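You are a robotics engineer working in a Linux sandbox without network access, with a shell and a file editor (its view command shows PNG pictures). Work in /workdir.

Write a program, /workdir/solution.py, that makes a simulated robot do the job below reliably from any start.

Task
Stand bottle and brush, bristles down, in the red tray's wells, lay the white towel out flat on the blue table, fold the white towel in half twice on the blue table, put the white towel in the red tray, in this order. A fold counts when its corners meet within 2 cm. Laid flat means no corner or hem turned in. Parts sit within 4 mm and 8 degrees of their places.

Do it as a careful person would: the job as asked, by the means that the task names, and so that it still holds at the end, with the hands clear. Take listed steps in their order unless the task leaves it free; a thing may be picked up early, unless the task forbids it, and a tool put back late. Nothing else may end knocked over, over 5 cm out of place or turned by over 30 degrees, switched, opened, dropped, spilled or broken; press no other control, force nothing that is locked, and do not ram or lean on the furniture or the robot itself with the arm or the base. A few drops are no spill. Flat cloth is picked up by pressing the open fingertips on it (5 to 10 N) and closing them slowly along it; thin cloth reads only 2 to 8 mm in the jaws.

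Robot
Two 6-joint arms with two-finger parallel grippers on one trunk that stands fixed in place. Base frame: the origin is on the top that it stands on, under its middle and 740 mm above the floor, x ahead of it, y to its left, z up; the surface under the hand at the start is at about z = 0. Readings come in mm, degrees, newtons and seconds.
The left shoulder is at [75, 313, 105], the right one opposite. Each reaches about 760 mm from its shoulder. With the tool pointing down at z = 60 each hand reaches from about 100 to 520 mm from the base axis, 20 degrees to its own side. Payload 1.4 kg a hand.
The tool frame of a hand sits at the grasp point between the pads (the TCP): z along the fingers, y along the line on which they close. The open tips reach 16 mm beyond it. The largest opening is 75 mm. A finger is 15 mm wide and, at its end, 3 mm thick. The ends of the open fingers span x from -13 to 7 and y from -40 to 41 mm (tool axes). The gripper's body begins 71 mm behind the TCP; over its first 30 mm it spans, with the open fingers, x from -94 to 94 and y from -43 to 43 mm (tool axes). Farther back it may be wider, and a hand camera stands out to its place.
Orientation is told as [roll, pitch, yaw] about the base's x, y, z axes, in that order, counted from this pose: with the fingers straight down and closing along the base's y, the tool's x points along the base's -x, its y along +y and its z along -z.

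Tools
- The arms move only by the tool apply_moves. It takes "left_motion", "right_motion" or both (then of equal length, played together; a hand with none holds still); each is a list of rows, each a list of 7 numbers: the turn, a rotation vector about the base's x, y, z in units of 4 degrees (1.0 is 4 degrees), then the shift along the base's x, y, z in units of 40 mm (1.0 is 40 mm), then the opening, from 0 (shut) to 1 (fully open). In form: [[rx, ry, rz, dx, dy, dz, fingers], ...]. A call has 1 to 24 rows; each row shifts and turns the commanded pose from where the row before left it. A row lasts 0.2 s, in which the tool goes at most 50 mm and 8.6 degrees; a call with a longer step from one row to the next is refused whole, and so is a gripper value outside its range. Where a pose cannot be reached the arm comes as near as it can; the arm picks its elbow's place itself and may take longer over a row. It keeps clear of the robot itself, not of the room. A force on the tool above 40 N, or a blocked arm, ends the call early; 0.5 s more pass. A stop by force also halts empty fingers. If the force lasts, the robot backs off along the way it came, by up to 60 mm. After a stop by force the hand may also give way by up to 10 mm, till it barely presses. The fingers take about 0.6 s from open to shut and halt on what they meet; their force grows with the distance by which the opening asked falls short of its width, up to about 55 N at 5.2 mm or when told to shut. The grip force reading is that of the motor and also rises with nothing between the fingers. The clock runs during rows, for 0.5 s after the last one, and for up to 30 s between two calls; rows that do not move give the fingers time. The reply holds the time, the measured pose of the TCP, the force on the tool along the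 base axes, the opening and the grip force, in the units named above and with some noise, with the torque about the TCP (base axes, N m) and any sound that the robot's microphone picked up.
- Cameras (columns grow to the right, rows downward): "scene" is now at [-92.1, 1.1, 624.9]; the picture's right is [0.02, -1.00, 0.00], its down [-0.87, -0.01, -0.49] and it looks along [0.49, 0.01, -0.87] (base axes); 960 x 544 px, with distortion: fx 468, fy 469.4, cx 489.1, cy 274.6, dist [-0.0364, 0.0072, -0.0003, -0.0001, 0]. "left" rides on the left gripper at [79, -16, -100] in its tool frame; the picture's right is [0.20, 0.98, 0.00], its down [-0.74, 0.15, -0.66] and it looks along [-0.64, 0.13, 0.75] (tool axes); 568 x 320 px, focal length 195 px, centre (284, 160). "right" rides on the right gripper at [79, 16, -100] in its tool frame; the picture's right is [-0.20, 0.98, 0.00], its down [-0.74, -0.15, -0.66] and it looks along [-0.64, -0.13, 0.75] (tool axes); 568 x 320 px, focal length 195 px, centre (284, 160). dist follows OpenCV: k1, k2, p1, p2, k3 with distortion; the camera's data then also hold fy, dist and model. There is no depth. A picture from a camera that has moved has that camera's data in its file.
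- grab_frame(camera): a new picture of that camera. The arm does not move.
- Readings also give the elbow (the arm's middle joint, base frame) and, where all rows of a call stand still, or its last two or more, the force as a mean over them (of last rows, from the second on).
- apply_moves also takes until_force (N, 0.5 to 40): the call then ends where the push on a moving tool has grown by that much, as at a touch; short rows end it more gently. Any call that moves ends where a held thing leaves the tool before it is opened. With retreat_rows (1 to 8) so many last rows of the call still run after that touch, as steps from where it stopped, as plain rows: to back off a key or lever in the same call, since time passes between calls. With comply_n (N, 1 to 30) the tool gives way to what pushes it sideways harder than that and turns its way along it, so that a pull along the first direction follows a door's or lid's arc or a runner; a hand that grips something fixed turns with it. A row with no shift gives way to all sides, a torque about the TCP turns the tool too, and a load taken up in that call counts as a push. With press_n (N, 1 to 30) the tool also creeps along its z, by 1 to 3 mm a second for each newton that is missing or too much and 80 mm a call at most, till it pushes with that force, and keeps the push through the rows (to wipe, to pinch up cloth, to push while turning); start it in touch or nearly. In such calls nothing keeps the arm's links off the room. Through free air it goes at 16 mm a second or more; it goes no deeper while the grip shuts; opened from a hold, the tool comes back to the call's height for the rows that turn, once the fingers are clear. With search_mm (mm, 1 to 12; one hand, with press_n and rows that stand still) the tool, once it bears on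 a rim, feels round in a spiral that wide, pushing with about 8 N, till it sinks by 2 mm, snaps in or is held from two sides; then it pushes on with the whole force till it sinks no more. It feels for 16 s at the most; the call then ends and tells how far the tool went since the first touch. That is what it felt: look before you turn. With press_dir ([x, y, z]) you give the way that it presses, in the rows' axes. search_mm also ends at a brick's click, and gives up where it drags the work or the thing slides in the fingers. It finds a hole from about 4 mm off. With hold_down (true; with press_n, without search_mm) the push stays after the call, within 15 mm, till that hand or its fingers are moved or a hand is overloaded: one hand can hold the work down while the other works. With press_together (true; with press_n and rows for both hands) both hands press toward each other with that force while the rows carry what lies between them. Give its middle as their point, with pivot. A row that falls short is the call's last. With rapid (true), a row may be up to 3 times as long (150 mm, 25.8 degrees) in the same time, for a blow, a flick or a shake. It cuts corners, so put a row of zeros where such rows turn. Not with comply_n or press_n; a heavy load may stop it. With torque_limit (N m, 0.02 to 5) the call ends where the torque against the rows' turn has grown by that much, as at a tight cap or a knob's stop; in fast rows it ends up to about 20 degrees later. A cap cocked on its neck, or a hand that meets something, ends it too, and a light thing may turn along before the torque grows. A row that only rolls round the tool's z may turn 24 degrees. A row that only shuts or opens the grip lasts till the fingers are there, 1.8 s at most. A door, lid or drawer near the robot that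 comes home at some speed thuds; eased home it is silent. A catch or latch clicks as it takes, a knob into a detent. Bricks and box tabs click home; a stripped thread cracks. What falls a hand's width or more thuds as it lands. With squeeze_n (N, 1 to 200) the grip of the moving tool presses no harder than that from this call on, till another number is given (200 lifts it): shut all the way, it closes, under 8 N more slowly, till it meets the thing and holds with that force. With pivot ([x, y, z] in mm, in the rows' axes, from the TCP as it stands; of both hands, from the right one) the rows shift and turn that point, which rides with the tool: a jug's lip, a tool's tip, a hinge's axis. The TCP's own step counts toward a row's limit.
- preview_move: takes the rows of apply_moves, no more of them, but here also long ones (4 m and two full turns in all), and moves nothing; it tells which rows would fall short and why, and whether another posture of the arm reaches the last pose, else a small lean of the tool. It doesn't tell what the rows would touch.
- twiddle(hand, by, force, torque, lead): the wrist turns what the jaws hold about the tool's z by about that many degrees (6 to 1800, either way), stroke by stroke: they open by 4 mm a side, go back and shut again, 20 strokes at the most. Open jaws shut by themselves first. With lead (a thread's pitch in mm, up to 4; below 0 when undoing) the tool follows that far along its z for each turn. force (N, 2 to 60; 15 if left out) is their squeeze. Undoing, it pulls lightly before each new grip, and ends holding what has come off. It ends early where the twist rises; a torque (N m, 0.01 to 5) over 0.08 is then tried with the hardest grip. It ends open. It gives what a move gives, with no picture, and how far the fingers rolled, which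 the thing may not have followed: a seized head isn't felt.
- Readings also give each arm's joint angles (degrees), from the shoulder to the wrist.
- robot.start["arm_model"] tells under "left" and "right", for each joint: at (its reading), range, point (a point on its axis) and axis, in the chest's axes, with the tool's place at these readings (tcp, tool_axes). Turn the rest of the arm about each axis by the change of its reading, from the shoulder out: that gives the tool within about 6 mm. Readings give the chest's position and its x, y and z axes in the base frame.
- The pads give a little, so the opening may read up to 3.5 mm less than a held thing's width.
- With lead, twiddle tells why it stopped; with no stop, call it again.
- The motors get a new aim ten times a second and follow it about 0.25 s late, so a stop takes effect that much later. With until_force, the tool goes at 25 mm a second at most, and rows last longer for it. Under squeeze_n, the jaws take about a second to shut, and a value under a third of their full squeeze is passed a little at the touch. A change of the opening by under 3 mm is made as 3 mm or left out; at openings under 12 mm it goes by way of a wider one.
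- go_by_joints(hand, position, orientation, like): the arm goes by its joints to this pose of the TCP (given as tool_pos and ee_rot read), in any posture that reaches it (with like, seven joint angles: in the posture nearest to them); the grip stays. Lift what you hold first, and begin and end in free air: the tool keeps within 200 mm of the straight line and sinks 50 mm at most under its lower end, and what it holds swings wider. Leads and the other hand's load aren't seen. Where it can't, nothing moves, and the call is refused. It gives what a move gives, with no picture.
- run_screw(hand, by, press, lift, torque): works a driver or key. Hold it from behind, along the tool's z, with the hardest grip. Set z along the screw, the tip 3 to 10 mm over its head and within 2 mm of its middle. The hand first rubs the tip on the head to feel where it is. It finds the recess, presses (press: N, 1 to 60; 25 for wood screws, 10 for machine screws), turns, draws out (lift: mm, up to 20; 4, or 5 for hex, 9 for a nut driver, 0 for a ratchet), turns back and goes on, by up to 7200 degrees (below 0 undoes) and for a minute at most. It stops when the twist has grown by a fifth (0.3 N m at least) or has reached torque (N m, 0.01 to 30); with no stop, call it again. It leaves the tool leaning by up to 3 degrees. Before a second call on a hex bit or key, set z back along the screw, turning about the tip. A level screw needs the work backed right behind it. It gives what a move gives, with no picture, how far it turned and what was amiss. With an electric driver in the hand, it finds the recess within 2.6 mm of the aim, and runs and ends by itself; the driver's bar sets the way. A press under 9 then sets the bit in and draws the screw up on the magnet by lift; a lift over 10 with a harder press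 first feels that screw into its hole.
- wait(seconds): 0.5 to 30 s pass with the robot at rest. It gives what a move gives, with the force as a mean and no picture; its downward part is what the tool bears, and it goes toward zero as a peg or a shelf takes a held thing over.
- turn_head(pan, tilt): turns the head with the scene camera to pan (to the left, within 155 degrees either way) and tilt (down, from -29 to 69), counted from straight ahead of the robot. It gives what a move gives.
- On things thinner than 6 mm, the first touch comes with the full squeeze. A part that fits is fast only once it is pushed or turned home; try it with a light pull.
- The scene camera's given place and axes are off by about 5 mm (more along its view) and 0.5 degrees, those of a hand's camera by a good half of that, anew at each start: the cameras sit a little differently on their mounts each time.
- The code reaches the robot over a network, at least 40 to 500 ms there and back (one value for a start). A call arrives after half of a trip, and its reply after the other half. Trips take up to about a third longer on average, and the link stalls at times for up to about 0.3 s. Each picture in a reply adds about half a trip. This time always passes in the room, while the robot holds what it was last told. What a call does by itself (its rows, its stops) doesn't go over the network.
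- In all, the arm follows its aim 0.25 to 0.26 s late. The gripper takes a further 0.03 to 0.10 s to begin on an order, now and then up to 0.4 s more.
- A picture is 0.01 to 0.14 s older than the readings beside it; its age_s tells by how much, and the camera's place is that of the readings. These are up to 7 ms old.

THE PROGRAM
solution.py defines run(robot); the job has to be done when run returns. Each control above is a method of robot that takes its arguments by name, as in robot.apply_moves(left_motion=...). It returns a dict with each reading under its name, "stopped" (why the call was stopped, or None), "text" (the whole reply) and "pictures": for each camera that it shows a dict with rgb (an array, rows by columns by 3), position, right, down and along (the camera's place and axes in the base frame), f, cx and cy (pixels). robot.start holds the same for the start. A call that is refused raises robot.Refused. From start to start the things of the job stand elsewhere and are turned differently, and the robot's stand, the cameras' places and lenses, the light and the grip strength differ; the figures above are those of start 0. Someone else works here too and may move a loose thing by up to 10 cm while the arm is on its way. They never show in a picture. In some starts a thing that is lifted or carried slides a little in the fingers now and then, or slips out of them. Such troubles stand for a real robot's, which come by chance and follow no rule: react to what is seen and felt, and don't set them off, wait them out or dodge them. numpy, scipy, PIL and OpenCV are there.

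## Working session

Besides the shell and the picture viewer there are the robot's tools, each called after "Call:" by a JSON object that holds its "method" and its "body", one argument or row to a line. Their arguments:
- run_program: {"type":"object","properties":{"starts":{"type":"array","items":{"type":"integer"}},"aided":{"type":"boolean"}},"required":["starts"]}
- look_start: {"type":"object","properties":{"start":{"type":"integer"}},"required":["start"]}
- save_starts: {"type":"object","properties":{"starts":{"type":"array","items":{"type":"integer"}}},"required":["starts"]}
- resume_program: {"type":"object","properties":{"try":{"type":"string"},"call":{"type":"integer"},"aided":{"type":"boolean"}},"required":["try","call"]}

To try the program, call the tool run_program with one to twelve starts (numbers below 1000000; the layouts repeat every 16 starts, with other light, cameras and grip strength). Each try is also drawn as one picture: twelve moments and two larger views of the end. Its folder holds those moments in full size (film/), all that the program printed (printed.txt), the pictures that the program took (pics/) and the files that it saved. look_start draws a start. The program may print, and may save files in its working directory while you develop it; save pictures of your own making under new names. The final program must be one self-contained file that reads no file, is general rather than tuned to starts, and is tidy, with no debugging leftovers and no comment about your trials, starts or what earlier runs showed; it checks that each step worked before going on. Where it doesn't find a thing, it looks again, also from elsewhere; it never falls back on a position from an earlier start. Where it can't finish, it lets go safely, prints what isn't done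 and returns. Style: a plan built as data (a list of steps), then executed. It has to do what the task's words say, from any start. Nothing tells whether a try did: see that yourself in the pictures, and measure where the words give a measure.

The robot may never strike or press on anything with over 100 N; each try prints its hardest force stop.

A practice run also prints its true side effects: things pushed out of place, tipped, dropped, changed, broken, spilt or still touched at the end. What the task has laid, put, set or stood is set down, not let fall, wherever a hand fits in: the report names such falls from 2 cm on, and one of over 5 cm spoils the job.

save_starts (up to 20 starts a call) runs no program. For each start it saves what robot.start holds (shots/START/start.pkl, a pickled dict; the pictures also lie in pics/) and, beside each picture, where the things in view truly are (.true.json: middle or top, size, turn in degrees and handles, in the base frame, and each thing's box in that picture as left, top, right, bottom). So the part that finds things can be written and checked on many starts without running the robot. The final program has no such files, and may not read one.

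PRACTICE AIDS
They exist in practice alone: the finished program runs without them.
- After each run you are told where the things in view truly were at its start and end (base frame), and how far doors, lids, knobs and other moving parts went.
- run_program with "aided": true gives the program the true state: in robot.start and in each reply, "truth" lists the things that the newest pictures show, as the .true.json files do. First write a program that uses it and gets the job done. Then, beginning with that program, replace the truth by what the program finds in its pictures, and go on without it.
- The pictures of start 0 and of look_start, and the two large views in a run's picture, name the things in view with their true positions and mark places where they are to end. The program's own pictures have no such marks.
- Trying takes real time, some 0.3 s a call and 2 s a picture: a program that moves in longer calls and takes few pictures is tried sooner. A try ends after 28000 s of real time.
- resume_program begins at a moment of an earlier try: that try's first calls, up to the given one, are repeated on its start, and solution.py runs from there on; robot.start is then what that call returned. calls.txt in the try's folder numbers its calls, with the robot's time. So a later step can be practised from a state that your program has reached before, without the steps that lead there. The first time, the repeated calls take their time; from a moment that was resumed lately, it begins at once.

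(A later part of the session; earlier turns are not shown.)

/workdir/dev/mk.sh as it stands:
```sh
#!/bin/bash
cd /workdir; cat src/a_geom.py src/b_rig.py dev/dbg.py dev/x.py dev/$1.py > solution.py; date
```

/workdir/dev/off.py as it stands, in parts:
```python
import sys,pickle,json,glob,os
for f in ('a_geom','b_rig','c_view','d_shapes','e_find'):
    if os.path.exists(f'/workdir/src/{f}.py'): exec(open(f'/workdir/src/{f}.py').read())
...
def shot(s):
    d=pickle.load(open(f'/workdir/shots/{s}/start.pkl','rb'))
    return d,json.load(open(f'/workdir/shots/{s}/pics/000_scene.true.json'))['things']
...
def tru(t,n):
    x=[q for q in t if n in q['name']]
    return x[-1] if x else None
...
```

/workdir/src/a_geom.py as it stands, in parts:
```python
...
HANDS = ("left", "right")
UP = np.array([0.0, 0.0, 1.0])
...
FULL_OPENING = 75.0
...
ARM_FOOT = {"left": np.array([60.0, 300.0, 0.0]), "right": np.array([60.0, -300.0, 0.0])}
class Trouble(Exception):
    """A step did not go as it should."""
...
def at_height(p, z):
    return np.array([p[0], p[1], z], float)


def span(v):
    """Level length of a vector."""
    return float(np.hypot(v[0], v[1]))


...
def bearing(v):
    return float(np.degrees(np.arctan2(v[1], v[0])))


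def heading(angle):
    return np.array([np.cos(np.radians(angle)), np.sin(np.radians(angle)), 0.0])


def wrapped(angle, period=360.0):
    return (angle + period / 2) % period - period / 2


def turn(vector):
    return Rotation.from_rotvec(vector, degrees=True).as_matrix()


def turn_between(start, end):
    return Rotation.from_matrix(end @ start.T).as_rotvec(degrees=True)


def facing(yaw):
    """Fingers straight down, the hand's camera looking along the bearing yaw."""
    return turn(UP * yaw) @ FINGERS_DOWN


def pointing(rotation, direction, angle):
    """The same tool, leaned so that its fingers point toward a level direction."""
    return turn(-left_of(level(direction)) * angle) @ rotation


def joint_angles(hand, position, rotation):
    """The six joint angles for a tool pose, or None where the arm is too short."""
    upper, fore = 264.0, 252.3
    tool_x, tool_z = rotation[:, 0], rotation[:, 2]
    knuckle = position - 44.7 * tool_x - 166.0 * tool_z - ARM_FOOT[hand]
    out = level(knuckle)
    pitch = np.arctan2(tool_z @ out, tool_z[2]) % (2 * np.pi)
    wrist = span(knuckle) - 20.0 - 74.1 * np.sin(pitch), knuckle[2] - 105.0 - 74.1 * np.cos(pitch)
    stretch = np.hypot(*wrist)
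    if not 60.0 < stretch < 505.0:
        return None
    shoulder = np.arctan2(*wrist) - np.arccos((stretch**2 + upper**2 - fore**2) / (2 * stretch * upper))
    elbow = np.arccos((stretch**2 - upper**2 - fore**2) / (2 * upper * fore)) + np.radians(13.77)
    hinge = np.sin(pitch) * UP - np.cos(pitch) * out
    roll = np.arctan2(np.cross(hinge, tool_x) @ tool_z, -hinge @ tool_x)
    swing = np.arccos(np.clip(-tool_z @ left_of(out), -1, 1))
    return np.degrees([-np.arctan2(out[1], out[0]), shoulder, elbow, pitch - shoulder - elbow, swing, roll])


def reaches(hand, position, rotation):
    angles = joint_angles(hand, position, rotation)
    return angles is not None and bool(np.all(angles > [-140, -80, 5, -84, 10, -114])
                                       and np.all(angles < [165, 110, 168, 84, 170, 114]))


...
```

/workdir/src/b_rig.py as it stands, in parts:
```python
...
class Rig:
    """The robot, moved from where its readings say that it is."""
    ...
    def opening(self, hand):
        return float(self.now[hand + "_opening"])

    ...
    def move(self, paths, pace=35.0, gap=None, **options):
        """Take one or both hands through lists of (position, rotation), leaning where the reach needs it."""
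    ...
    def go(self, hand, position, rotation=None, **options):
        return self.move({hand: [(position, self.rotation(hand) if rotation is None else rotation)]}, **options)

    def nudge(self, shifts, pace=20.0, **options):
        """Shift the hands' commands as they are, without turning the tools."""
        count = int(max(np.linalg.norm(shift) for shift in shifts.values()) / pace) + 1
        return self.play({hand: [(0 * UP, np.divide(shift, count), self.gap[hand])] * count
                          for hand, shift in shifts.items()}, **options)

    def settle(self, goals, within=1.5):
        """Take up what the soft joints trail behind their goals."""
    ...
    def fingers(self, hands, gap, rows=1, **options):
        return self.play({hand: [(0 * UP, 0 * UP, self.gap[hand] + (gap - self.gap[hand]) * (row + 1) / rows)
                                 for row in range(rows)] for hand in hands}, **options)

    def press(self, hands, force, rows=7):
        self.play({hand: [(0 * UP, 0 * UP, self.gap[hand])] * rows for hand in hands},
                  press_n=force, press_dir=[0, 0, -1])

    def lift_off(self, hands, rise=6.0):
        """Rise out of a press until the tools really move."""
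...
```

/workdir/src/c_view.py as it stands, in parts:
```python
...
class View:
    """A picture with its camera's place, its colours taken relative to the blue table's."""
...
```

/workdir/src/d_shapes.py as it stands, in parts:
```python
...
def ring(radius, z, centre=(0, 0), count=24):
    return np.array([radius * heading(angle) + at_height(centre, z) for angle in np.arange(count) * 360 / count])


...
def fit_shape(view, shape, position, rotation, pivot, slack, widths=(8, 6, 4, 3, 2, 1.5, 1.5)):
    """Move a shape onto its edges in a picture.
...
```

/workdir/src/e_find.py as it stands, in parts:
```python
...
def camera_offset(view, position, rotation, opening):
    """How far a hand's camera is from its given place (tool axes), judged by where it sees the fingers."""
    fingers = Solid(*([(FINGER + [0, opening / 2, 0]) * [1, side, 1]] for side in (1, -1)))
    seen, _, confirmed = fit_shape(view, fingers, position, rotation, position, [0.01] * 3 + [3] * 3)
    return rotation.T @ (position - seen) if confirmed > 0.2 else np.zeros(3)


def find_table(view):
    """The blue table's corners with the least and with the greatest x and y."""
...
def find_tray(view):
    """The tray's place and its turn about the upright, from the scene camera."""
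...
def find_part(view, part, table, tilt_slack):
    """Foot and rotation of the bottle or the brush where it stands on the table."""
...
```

View /tmp/a.png

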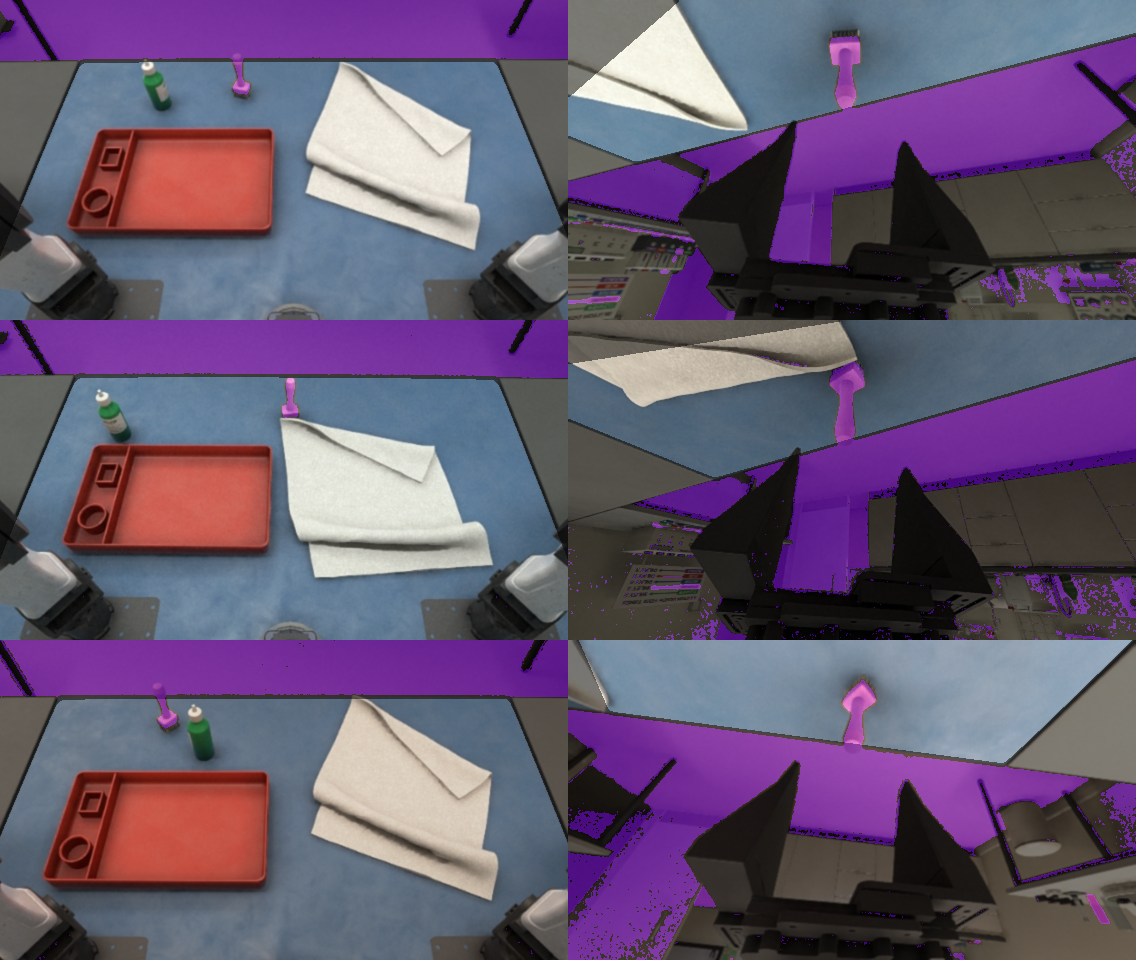

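```bash
cd /workdir; python3 - <<'E'
s=open('src/a_geom.py').read()
s=s.replace('''def pointing(''','''def yaw_of(rotation):
    return bearing(rotation[:, 1]) - 90


def pointing(''')
s=s.replace('''def joint_angles(''','''def aligning(start, end):
    """The smallest rotation that takes one unit vector to another."""
    axis = np.cross(start, end)
    return turn(axis / max(np.linalg.norm(axis), 1e-9) * np.degrees(np.arccos(np.clip(start @ end, -1, 1))))


def joint_angles(''')
open('src/a_geom.py','w').write(s)
s=open('src/b_rig.py').read()
s=s.replace('''    def nudge(''','''    def travel(self, goals, height=185.0, gap=None):
        """Rise, swing round the arms' feet clear of all that stands, and come down at (position, rotation)."""
        paths = {}
        for hand, (position, rotation) in goals.items():
            ends = [(self.position(hand), self.rotation(hand)), (np.asarray(position, float), rotation)]
            polar = np.array([[span(p - ARM_FOOT[hand]), bearing(p - ARM_FOOT[hand]),
                               wrapped(yaw_of(r) - bearing(p - ARM_FOOT[hand])), max(p[2], height)] for p, r in ends])
            paths[hand] = [(at_height(ends[0][0], polar[0, 3]), ends[0][1])]
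            for share in np.arange(1, 6) / 5:
                radius, angle, roll, z = polar[0] + share * (polar[1] - polar[0])
                tilt = sum(weight * turn_between(facing(yaw_of(r)), r) @ facing(yaw_of(r))
                           for weight, (_, r) in zip((1 - share, share), ends))
                paths[hand].append((ARM_FOOT[hand] + radius * heading(angle) + z * UP, facing(angle + roll) @ turn(tilt)))
            paths[hand].append(ends[1])
        if not self.move(paths, pace=45, gap=gap):
            raise Trouble("an arm was stopped on its way")

    def nudge(''')
open('src/b_rig.py','w').write(s)
E
cat > src/f_cell.py <<'E'
# ---------------------------------------------------------------- the workplace

class Cell:
    """The robot with its cameras, and what it has last seen of the table and the tray."""

    def __init__(self, robot):
        self.robot, self.rig = robot, Rig(robot)
        self.camera_offsets = {hand: camera_offset(View(robot.start["pictures"][hand]), self.rig.position(hand),
                                                   self.rig.rotation(hand), self.rig.opening(hand)) for hand in HANDS}
        self.table = self.tray = None
        self.head = None

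    def look(self, camera):
        picture = self.robot.grab_frame(camera=camera)["pictures"][camera]
        return View(picture, self.rig.rotation(camera) @ self.camera_offsets[camera] if camera in HANDS else 0.0)

    def park(self, hands=HANDS):
        """Swing the arms out to the sides, where they hide nothing."""
        angles = {hand: 92.0 if hand == "left" else -92.0 for hand in hands}
        goals = {hand: (ARM_FOOT[hand] + 350 * heading(angle) + 200 * UP, facing(angle)) for hand, angle in angles.items()}
        goals = {hand: goal for hand, goal in goals.items() if span(goal[0] - self.rig.position(hand)) > 30}
        if goals:
            self.rig.travel(goals)

    def survey(self, finder, name, park=True):
        """What finder makes of the scene camera's picture; the head turns elsewhere while it finds nothing."""
        if park:
            self.park()
        for head in ((0, 55), (25, 45), (-25, 45), (0, 66)):
            if head != self.head:
                self.robot.turn_head(pan=head[0], tilt=head[1])
                self.head = head
            view = self.look("scene")
            if self.table is None:
                self.table = find_table(view)
            self.tray = find_tray(view) or self.tray
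            found = finder(view) if self.table is not None and self.tray else None
            if found is not None:
                return found
        raise Trouble(f"the {name} is not to be seen")

    def in_tray(self, point):
        return self.tray[0] + self.tray[1] @ point


E
cat > src/g_parts.py <<'E'
# ---------------------------------------------------------------- bottle and brush

# Balls (x, y, z, radius) that cover the left hand with its camera, in the tool's axes.
HAND_BALLS = np.array([[x, side * y, z, radius] for side in (1, -1) for x, y, z, radius in (
    (-3, 40, 6, 11), (-8, 44, -18, 15), (-32, 44, -24, 14), (-10, 50, -52, 19), (-45, 50, -52, 19),
    (-78, 50, -58, 17), (-20, 22, -94, 24), (-70, 22, -94, 24))] + [[90, -16, -110, 26], [45, -8, -128, 22]])


def part_balls(part, foot):
    return np.array([[*(foot + UP * z), radius] for z, radius in ((18, 23), (45, 21), (70, 20), (part.height - 12, 13))])


def clearance(poses, obstacles, held=None):
    """The least gap between the left hand (and a part that it holds upright) and the obstacles along a path."""
    least = 100.0
    for (start, rotation), (end, last_rotation) in zip(poses, poses[1:]):
        for share in np.linspace(0, 1, 12):
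            position = start + share * (end - start)
            turned = turn(share * turn_between(rotation, last_rotation)) @ rotation
            if not reaches("left", position, pointing(turned, position - ARM_FOOT["left"], 8)) \
                    and not reaches("left", position, turned):
                return -100.0
            balls = np.c_[HAND_BALLS[:, :3] @ turned.T + position, HAND_BALLS[:, 3]]
            if held:
                balls = np.vstack([balls, part_balls(held, position - UP * held.grip_height)])
            gaps = np.linalg.norm(balls[:, None, :3] - obstacles[:, :3], axis=2) - balls[:, 3:] - obstacles[:, 3]
            least = min(least, gaps.min(initial=least))
    return least


def carrying_path(cell, part, start, rotation, part_yaw, obstacles):
    """The clearest way from a grip to just over the part's well, and its clearance."""
    goal = cell.in_tray(part.well) + UP * (part.grip_height + 38)
    yaw = yaw_of(rotation)
    if len(part.yaws) > 1:
        fitting = wrapped(bearing(cell.tray[1][:, 0]) - part_yaw, 180)
        spins = [fitting, fitting - 180 * np.sign(fitting)]
    else:
        spins = [bearing(goal - ARM_FOOT["left"]) + side - yaw for side in (0, 35, -35)]
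    best = -np.inf, None, None
    for spin in spins:
        end = turn(UP * spin) @ rotation
        for rise, back, aside in ((48, 0, 0), (48, 80, 0), (48, 80, 70), (48, 80, -70), (145, 80, 0)):
            lifted = start + UP * rise
            via = lifted - back * heading(yaw) + aside * heading(yaw + 90)
            over = at_height(goal, lifted[2])
            path = [(start, rotation), (start + UP * 48, rotation), (via, rotation),
                    ((via + over) / 2, turn(UP * spin / 2) @ rotation), (over, end), (goal, end)]
            gap = clearance(path + [(goal - UP * 38, end)], obstacles, part)
            merit = min(gap, 18) - (rise + back + abs(aside)) / 60 - abs(spin) / 90
            if merit > best[0]:
                best = merit, path[1:], gap
    return best[1:]


def choose_grip(cell, part, foot, part_yaw, obstacles):
    """A hand rotation that reaches the part and its well and keeps clear of the other part."""
    point = foot + UP * part.grip_height
    radial = bearing(point - ARM_FOOT["left"])
    best = -np.inf, None
    for aside in (0, 25, -25, 50, -50):
        upright = facing(radial + aside)
        least = next((lean for lean in range(10, 60, 3)
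                      if reaches("left", point + UP * 25, pointing(upright, heading(radial + aside), lean))), None)
        for lean in (max(least, 20), least) if least else ():
            rotation = pointing(upright, heading(radial + aside), lean)
            gap = min(clearance([(point - 85 * rotation[:, 2], rotation), (point, rotation)], obstacles),
                      carrying_path(cell, part, point, rotation, part_yaw, obstacles)[1])
            if min(gap, 15) > best[0]:
                best = min(gap, 15), rotation
            if gap >= 15:
                return rotation
    if best[0] < 0:
        raise Trouble(f"no hand fits to the {part.name}")
    return best[1]


def refit_part(view, part, foot, rotation):
    """The part near where it was thought to be; it may have slid or swung a little."""
    pivot = foot + rotation[:, 2] * part.grip_height
    across = view.axes[0]
    starts = [(0 * UP, 0 * UP), (0 * UP, -9 * rotation[:, 2]), (9 * across, 0 * UP), (-9 * across, 0 * UP)]
    fits = [fit_shape(view, part.shape, pivot + shift + turn(spin) @ (foot - pivot), turn(spin) @ rotation,
                      pivot + shift, [3, 3, 5, 3, 3, 3], (6, 4, 3, 2, 1.5, 1.5)) for spin, shift in starts]
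    best = max(fits, key=lambda fit: fit[2])
    best = fits[0] if fits[0][2] > best[2] - 0.06 else best
    if best[2] < 0.35:
        raise Trouble(f"the {part.name} is not where it should be")
    return best[:2]


def refit_tray(cell, view):
    """The tray as the left hand's camera sees it."""
    position, rotation = cell.tray
    fits = [fit_shape(view, TRAY, position + shift, rotation, cell.rig.position("left"), [4, 4, 4, 8, 8, 5],
                      (14, 10, 8, 6, 4, 3, 2, 1.5, 1.5)) for shift in [0 * UP, *ring(14, 0, count=5)]]
    position, rotation, confirmed = max(fits, key=lambda fit: fit[2])
    if confirmed < 0.3:
        raise Trouble("the tray is not where it was")
    return position, rotation


def grasp_part(cell, part, foot, rotation, obstacles):
    """Take the standing part; gives its foot and rotation in the tool's axes."""
    rig = cell.rig
    for _ in range(3):
        grip = choose_grip(cell, part, foot, bearing(rotation[:, 0]), obstacles)
        rig.travel({"left": (foot + UP * part.grip_height - 85 * grip[:, 2], grip)}, gap=FULL_OPENING)
        seen = find_part(cell.look("left"), part, cell.table, 3.0)
        if seen is None:
            raise Trouble(f"the {part.name} is no longer there")
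        moved, (foot, rotation) = span(seen[0] - foot), seen[:2]
        if moved < 30:
            break
    for _ in range(6):
        axis, point = rotation[:, 2], foot + rotation[:, 2] * part.grip_height
        closing = rig.rotation("left")[:, 1]
        miss = rig.rotation("left").T @ (point - rig.position("left"))
        if np.any(abs(miss) > [3.5, 1.3, 4]) or abs(closing @ axis) > 0.04:
            square = np.cross(np.cross(axis, closing), axis)
            rig.go("left", point, aligning(closing, square / np.linalg.norm(square)) @ rig.rotation("left"), pace=20)
            rig.settle({"left": point}, 1.0)
            foot, rotation = refit_part(cell.look("left"), part, foot, rotation)
        else:
            break
    rig.fingers(["left"], part.grip_width + 12)
    rig.fingers(["left"], 0, rows=4, squeeze_n=35)
    rig.fingers(["left"], 0, rows=3)
    if abs(rig.opening("left") - part.grip_width) > 3:
        raise Trouble(f"the {part.name} does not sit straight in the fingers")
    foot, rotation = refit_part(cell.look("left"), part, foot, rotation)
    return rig.rotation("left").T @ (foot - rig.position("left")), rig.rotation("left").T @ rotation


def seat_part(cell, part, held):
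    """Lower the held part into its well, guided by the hand's camera."""
    rig, pressed = cell.rig, False
    for attempt in range(14):
        if rig.opening("left") < 8:
            raise Trouble(f"the {part.name} slipped from the fingers")
        view, hand, tool = cell.look("left"), rig.position("left"), rig.rotation("left")
        origin, tray = refit_tray(cell, view)
        foot, rotation = refit_part(view, part, hand + tool @ held[0], tool @ held[1])
        height = (foot - origin) @ tray[:, 2]
        if pressed and height < part.rim - 12 and span(tray.T @ (foot - origin) - part.well) < 9:
            return
        if pressed and abs(height - part.rim) < 6:
            ray = foot - view.origin
            foot = foot + ray * (part.rim - height) / (ray @ tray[:, 2])
        held = tool.T @ (foot - hand), tool.T @ rotation

        to_base = cell.tray[1] @ tray.T
        spin = aligning(to_base @ rotation[:, 2], UP)
        if len(part.yaws) > 1:
            spin = turn(-UP * wrapped(bearing(tray.T @ rotation[:, 0]), 180)) @ spin
        miss = to_base @ (origin + tray @ at_height(part.well, part.rim + 4) - foot)
        lever = to_base @ (hand - foot)
        askew = np.linalg.norm(turn_between(np.eye(3), spin))
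        NOTE('seat', part.name, attempt, pressed, round(height, 1), miss, round(askew, 1))
        if pressed:
            rig.lift_off(["left"], 4)
        goal = hand + miss + spin @ lever - lever
        if askew > 2.5:
            rig.go("left", goal, spin @ tool, pace=15)
        rig.settle({"left": goal if askew > 2.5 else hand + miss}, 0.8)
        pressed = askew < 4 and span(miss) < 3.5
        if pressed:
            rig.press(["left"], 5, rows=12)
    raise Trouble(f"the {part.name} does not go into its well")


def standing_in_well(cell, view, part):
    foot = cell.in_tray(part.well)
    seen, rotation, confirmed = fit_shape(view, part.shape, foot, cell.tray[1], foot, [2, 2, 2, 3, 3, 2], (3, 2, 1.5, 1.5))
    NOTE('in well', part.name, seen - foot, round(confirmed, 2))
    return confirmed > 0.4 and np.linalg.norm(seen - foot) < 8 and rotation[2, 2] > 0.99


def stand_part(cell, name):
    rig, part = cell.rig, PARTS[name]

    def locate(view):
        found = {other.name: find_part(view, other, cell.table, 0.3) for other in PARTS.values()}
        return (found, view) if found[name] else None

    found, view = cell.survey(locate, name)
    obstacles = np.zeros((0, 4))
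    for other in PARTS.values():
        if other is not part:
            obstacles = part_balls(other, found[other.name][0] if found[other.name] else cell.in_tray(other.well))
    held = grasp_part(cell, part, *found[name][:2], obstacles)
    part_yaw = bearing(rig.rotation("left") @ held[1][:, 0])
    path, _ = carrying_path(cell, part, rig.position("left"), rig.rotation("left"), part_yaw, obstacles)
    if not rig.move({"left": path}, pace=30):
        raise Trouble(f"the {name} was stopped on its way")
    seat_part(cell, part, held)
    rig.fingers(["left"], part.grip_width + 22, rows=2, squeeze_n=200)
    rig.go("left", rig.position("left") - 85 * rig.rotation("left")[:, 2], pace=20)


def part_stands(cell, name):
    return cell.survey(lambda view: standing_in_well(cell, view, PARTS[name]), "tray")


E
cat > dev/dbg2.py <<'E'

# ---- development hooks
import pickle as _pk, builtins as _bi
np.set_printoptions(suppress=True, precision=1, linewidth=200)
_LOG=[]; _F=[None]; _RIG=[None]
def NOTE(*a):
    if _F[0] is None: _F[0]=open('notes.txt','w')
    _bi.print(f"{_RIG[0].now['clock']:6.1f}",*a,file=_F[0],flush=True)
def SHOW(tag,hs=HANDS):
    n=_RIG[0].now
    NOTE(tag,*[f"{h[0].upper()} {n[h+'_tool_pos']} {n[h+'_ee_rot']} F{n[h+'_contact_force']} o{n[h+'_opening']} g{n[h+'_finger_force']}" for h in hs],(n['stopped'] or '')[:60],*[v for k,v in n.items() if 'reach' in k])
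def _look(self,camera):
    r=self.robot.grab_frame(camera=camera); p=r['pictures'][camera]
    t=r.get('truth'); t=t if isinstance(t,list) or t is None else t['things']
    tag=f'{len(_LOG):03d}'
    cv2.imwrite(f'{tag}_{camera}.png',p['rgb'][:,:,::-1])
    q={k:v for k,v in p.items() if k!='rgb'}
    if camera in HANDS: q['position']=np.array(q['position'])+self.rig.rotation(camera) @ self.camera_offsets[camera]
    _LOG.append((tag,camera,q,{k:v for k,v in self.rig.now.items() if k not in('pictures','text')},t))
    _pk.dump(_LOG,open('log.pkl','wb'))
    self.truth=t; o=''
    for x in t or []:
        if 'towel' in x['name'] and _WATCH[0]=='towel': o+=f" {np.array(x['own_corners']).astype(int).tolist()} top {x['top_z']} open {x['lies_open']}"
        elif _WATCH[0] in x['name']: o+=f" {x['centre']} yaw {x.get('yaw')} tilt {x.get('tilt')}"
    NOTE('look',tag,camera,o)
    return View(dict(q,rgb=p['rgb']))
_WATCH=['bottle']
Cell.look=_look
_init=Rig.__init__
def _init2(self,robot): _init(self,robot); _RIG[0]=self
Rig.__init__=_init2
_play=Rig.play
def _play2(self,steps,**k):
    ok=_play(self,steps,**k)
    if not ok: SHOW('CUT',list(steps))
    return ok
Rig.play=_play2
E
cat > dev/mk2.sh <<'E'
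#!/bin/bash
cd /workdir; cat src/[a-y]_*.py dev/dbg2.py dev/$1.py > solution.py; python3 -m pyflakes solution.py 2>/dev/null | head; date
E
cat > dev/p1.py <<'E'
def run(robot):
    cell=Cell(robot)
    for n in ('bottle','brush'):
        _WATCH[0]=n
        try:
            stand_part(cell,n); print(n,part_stands(cell,n))
        except Trouble as e:
            print('TROUBLE',e); SHOW('trouble'); return
E
sed -i "s/for f in ('a_geom','b_rig','c_view','d_shapes','e_find'):/NOTE=print\nfor f in sorted(os.path.basename(x)[:-3] for x in glob.glob('\/workdir\/src\/[a-y]_*.py')):/" dev/off.py
cat > /tmp/t.py <<'E'
exec(open('/workdir/dev/off.py').read())
import time
class C: 
    in_tray=Cell.in_tray
for s in range(16):
    d,t=shot(s); c=C(); c.tray=(at_height(tru(t,'red tray')['centre'],0),np.eye(3)); o=''
    for n in PARTS:
        part=PARTS[n]; x=tru(t,n); foot=at_height(x['centre'],0)
        ob=part_balls(PARTS['brush'],at_height(tru(t,'brush')['centre'],0)) if n=='bottle' else part_balls(PARTS['bottle'],c.in_tray(ROUND_WELL))
        t0=time.time(); g=choose_grip(c,part,foot,x['yaw']-90,ob); path,gap=carrying_path(c,part,foot+UP*part.grip_height,g,x['yaw']-90,ob)
        o+=f" | {n} yaw {yaw_of(g):.0f} rad {bearing(foot-ARM_FOOT['left']):.0f} lean {np.degrees(np.arccos(-g[2,2])):.0f} end {wrapped(yaw_of(path[-1][1])):.0f} gap {gap:.0f} via {path[1][0]-foot} {time.time()-t0:.1f}s"
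    print(s,o)
E
python3 /tmp/t.py; bash dev/mk2.sh p1
```

```text
0  | bottle yaw 13 rad 13 lean 20 end 11 gap 100 via [  0.   0. 114.] 0.3s | brush yaw -12 rad -12 lean 20 end 42 gap 35 via [  0.   0. 138.] 0.1s
1  | bottle yaw -5 rad -5 lean 20 end 11 gap 85 via [  0.   0. 114.] 0.3s | brush yaw -25 rad -25 lean 20 end -100 gap 19 via [  0.   0. 138.] 0.2s
2  | bottle yaw -25 rad -25 lean 20 end -24 gap 84 via [  0.   0. 114.] 0.3s | brush yaw -0 rad -0 lean 20 end 65 gap 21 via [  0.   0. 138.] 0.2s
3  | bottle yaw -32 rad -32 lean 20 end -24 gap 57 via [  0.   0. 114.] 0.3s | brush yaw -3 rad -3 lean 20 end 45 gap 33 via [  0.   0. 138.] 0.1s
4  | bottle yaw 6 rad 6 lean 20 end 11 gap 100 via [  0.   0. 114.] 0.3s | brush yaw -37 rad -37 lean 22 end 45 gap 30 via [  0.   0. 138.] 0.1s
5  | bottle yaw -36 rad -36 lean 28 end -42 gap 100 via [  0.   0. 114.] 0.3s | brush yaw -10 rad -10 lean 20 end -68 gap 20 via [  0.   0. 138.] 0.1s
6  | bottle yaw -21 rad -21 lean 20 end -24 gap 25 via [  0.   0. 114.] 0.3s | brush yaw -9 rad -9 lean 20 end 32 gap 42 via [  0.   0. 138.] 0.2s
7  | bottle yaw -37 rad -37 lean 20 end -23 gap 100 via [  0.   0. 114.] 0.3s | brush yaw -9 rad -9 lean 20 end -66 gap 20 via [  0.   0. 138.] 0.2s
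8  | bottle yaw -30 rad -30 lean 20 end -23 gap 93 via [  0.   0. 114.] 0.3s | brush yaw -7 rad -7 lean 20 end -98 gap 18 via [  0.   0. 138.] 0.2s
9  | bottle yaw -26 rad -26 lean 20 end -24 gap 53 via [  0.   0. 114.] 0.3s | brush yaw -13 rad -13 lean 20 end -61 gap 22 via [  0.   0. 138.] 0.1s
10  | bottle yaw -10 rad -10 lean 20 end -24 gap 64 via [  0.   0. 114.] 0.3s | brush yaw 13 rad 13 lean 20 end -47 gap 31 via [  0.   0. 138.] 0.2s
11  | bottle yaw -9 rad -9 lean 20 end -7 gap 34 via [  0.   0. 114.] 0.3s | brush yaw 1 rad 1 lean 20 end 15 gap 34 via [  0.   0. 138.] 0.2s
12  | bottle yaw -9 rad -9 lean 20 end -24 gap 53 via [  0.   0. 114.] 0.3s | brush yaw -27 rad -27 lean 20 end -12 gap 22 via [  0.   0. 138.] 0.1s
13  | bottle yaw 7 rad 7 lean 20 end 11 gap 100 via [  0.   0. 114.] 0.3s | brush yaw -18 rad -18 lean 20 end -3 gap 22 via [  0.   0. 138.] 0.1s
14  | bottle yaw 22 rad 22 lean 20 end 27 gap 78 via [  0.   0. 114.] 0.3s | brush yaw 2 rad 2 lean 20 end 72 gap 18 via [  0.   0. 138.] 0.1s
15  | bottle yaw -8 rad -8 lean 20 end 4 gap 20 via [-89.4 -57.5 114. ] 0.3s | brush yaw 1 rad 1 lean 20 end 94 gap 18 via [  0.   0. 138.] 0.2s
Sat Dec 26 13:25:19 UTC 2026
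```

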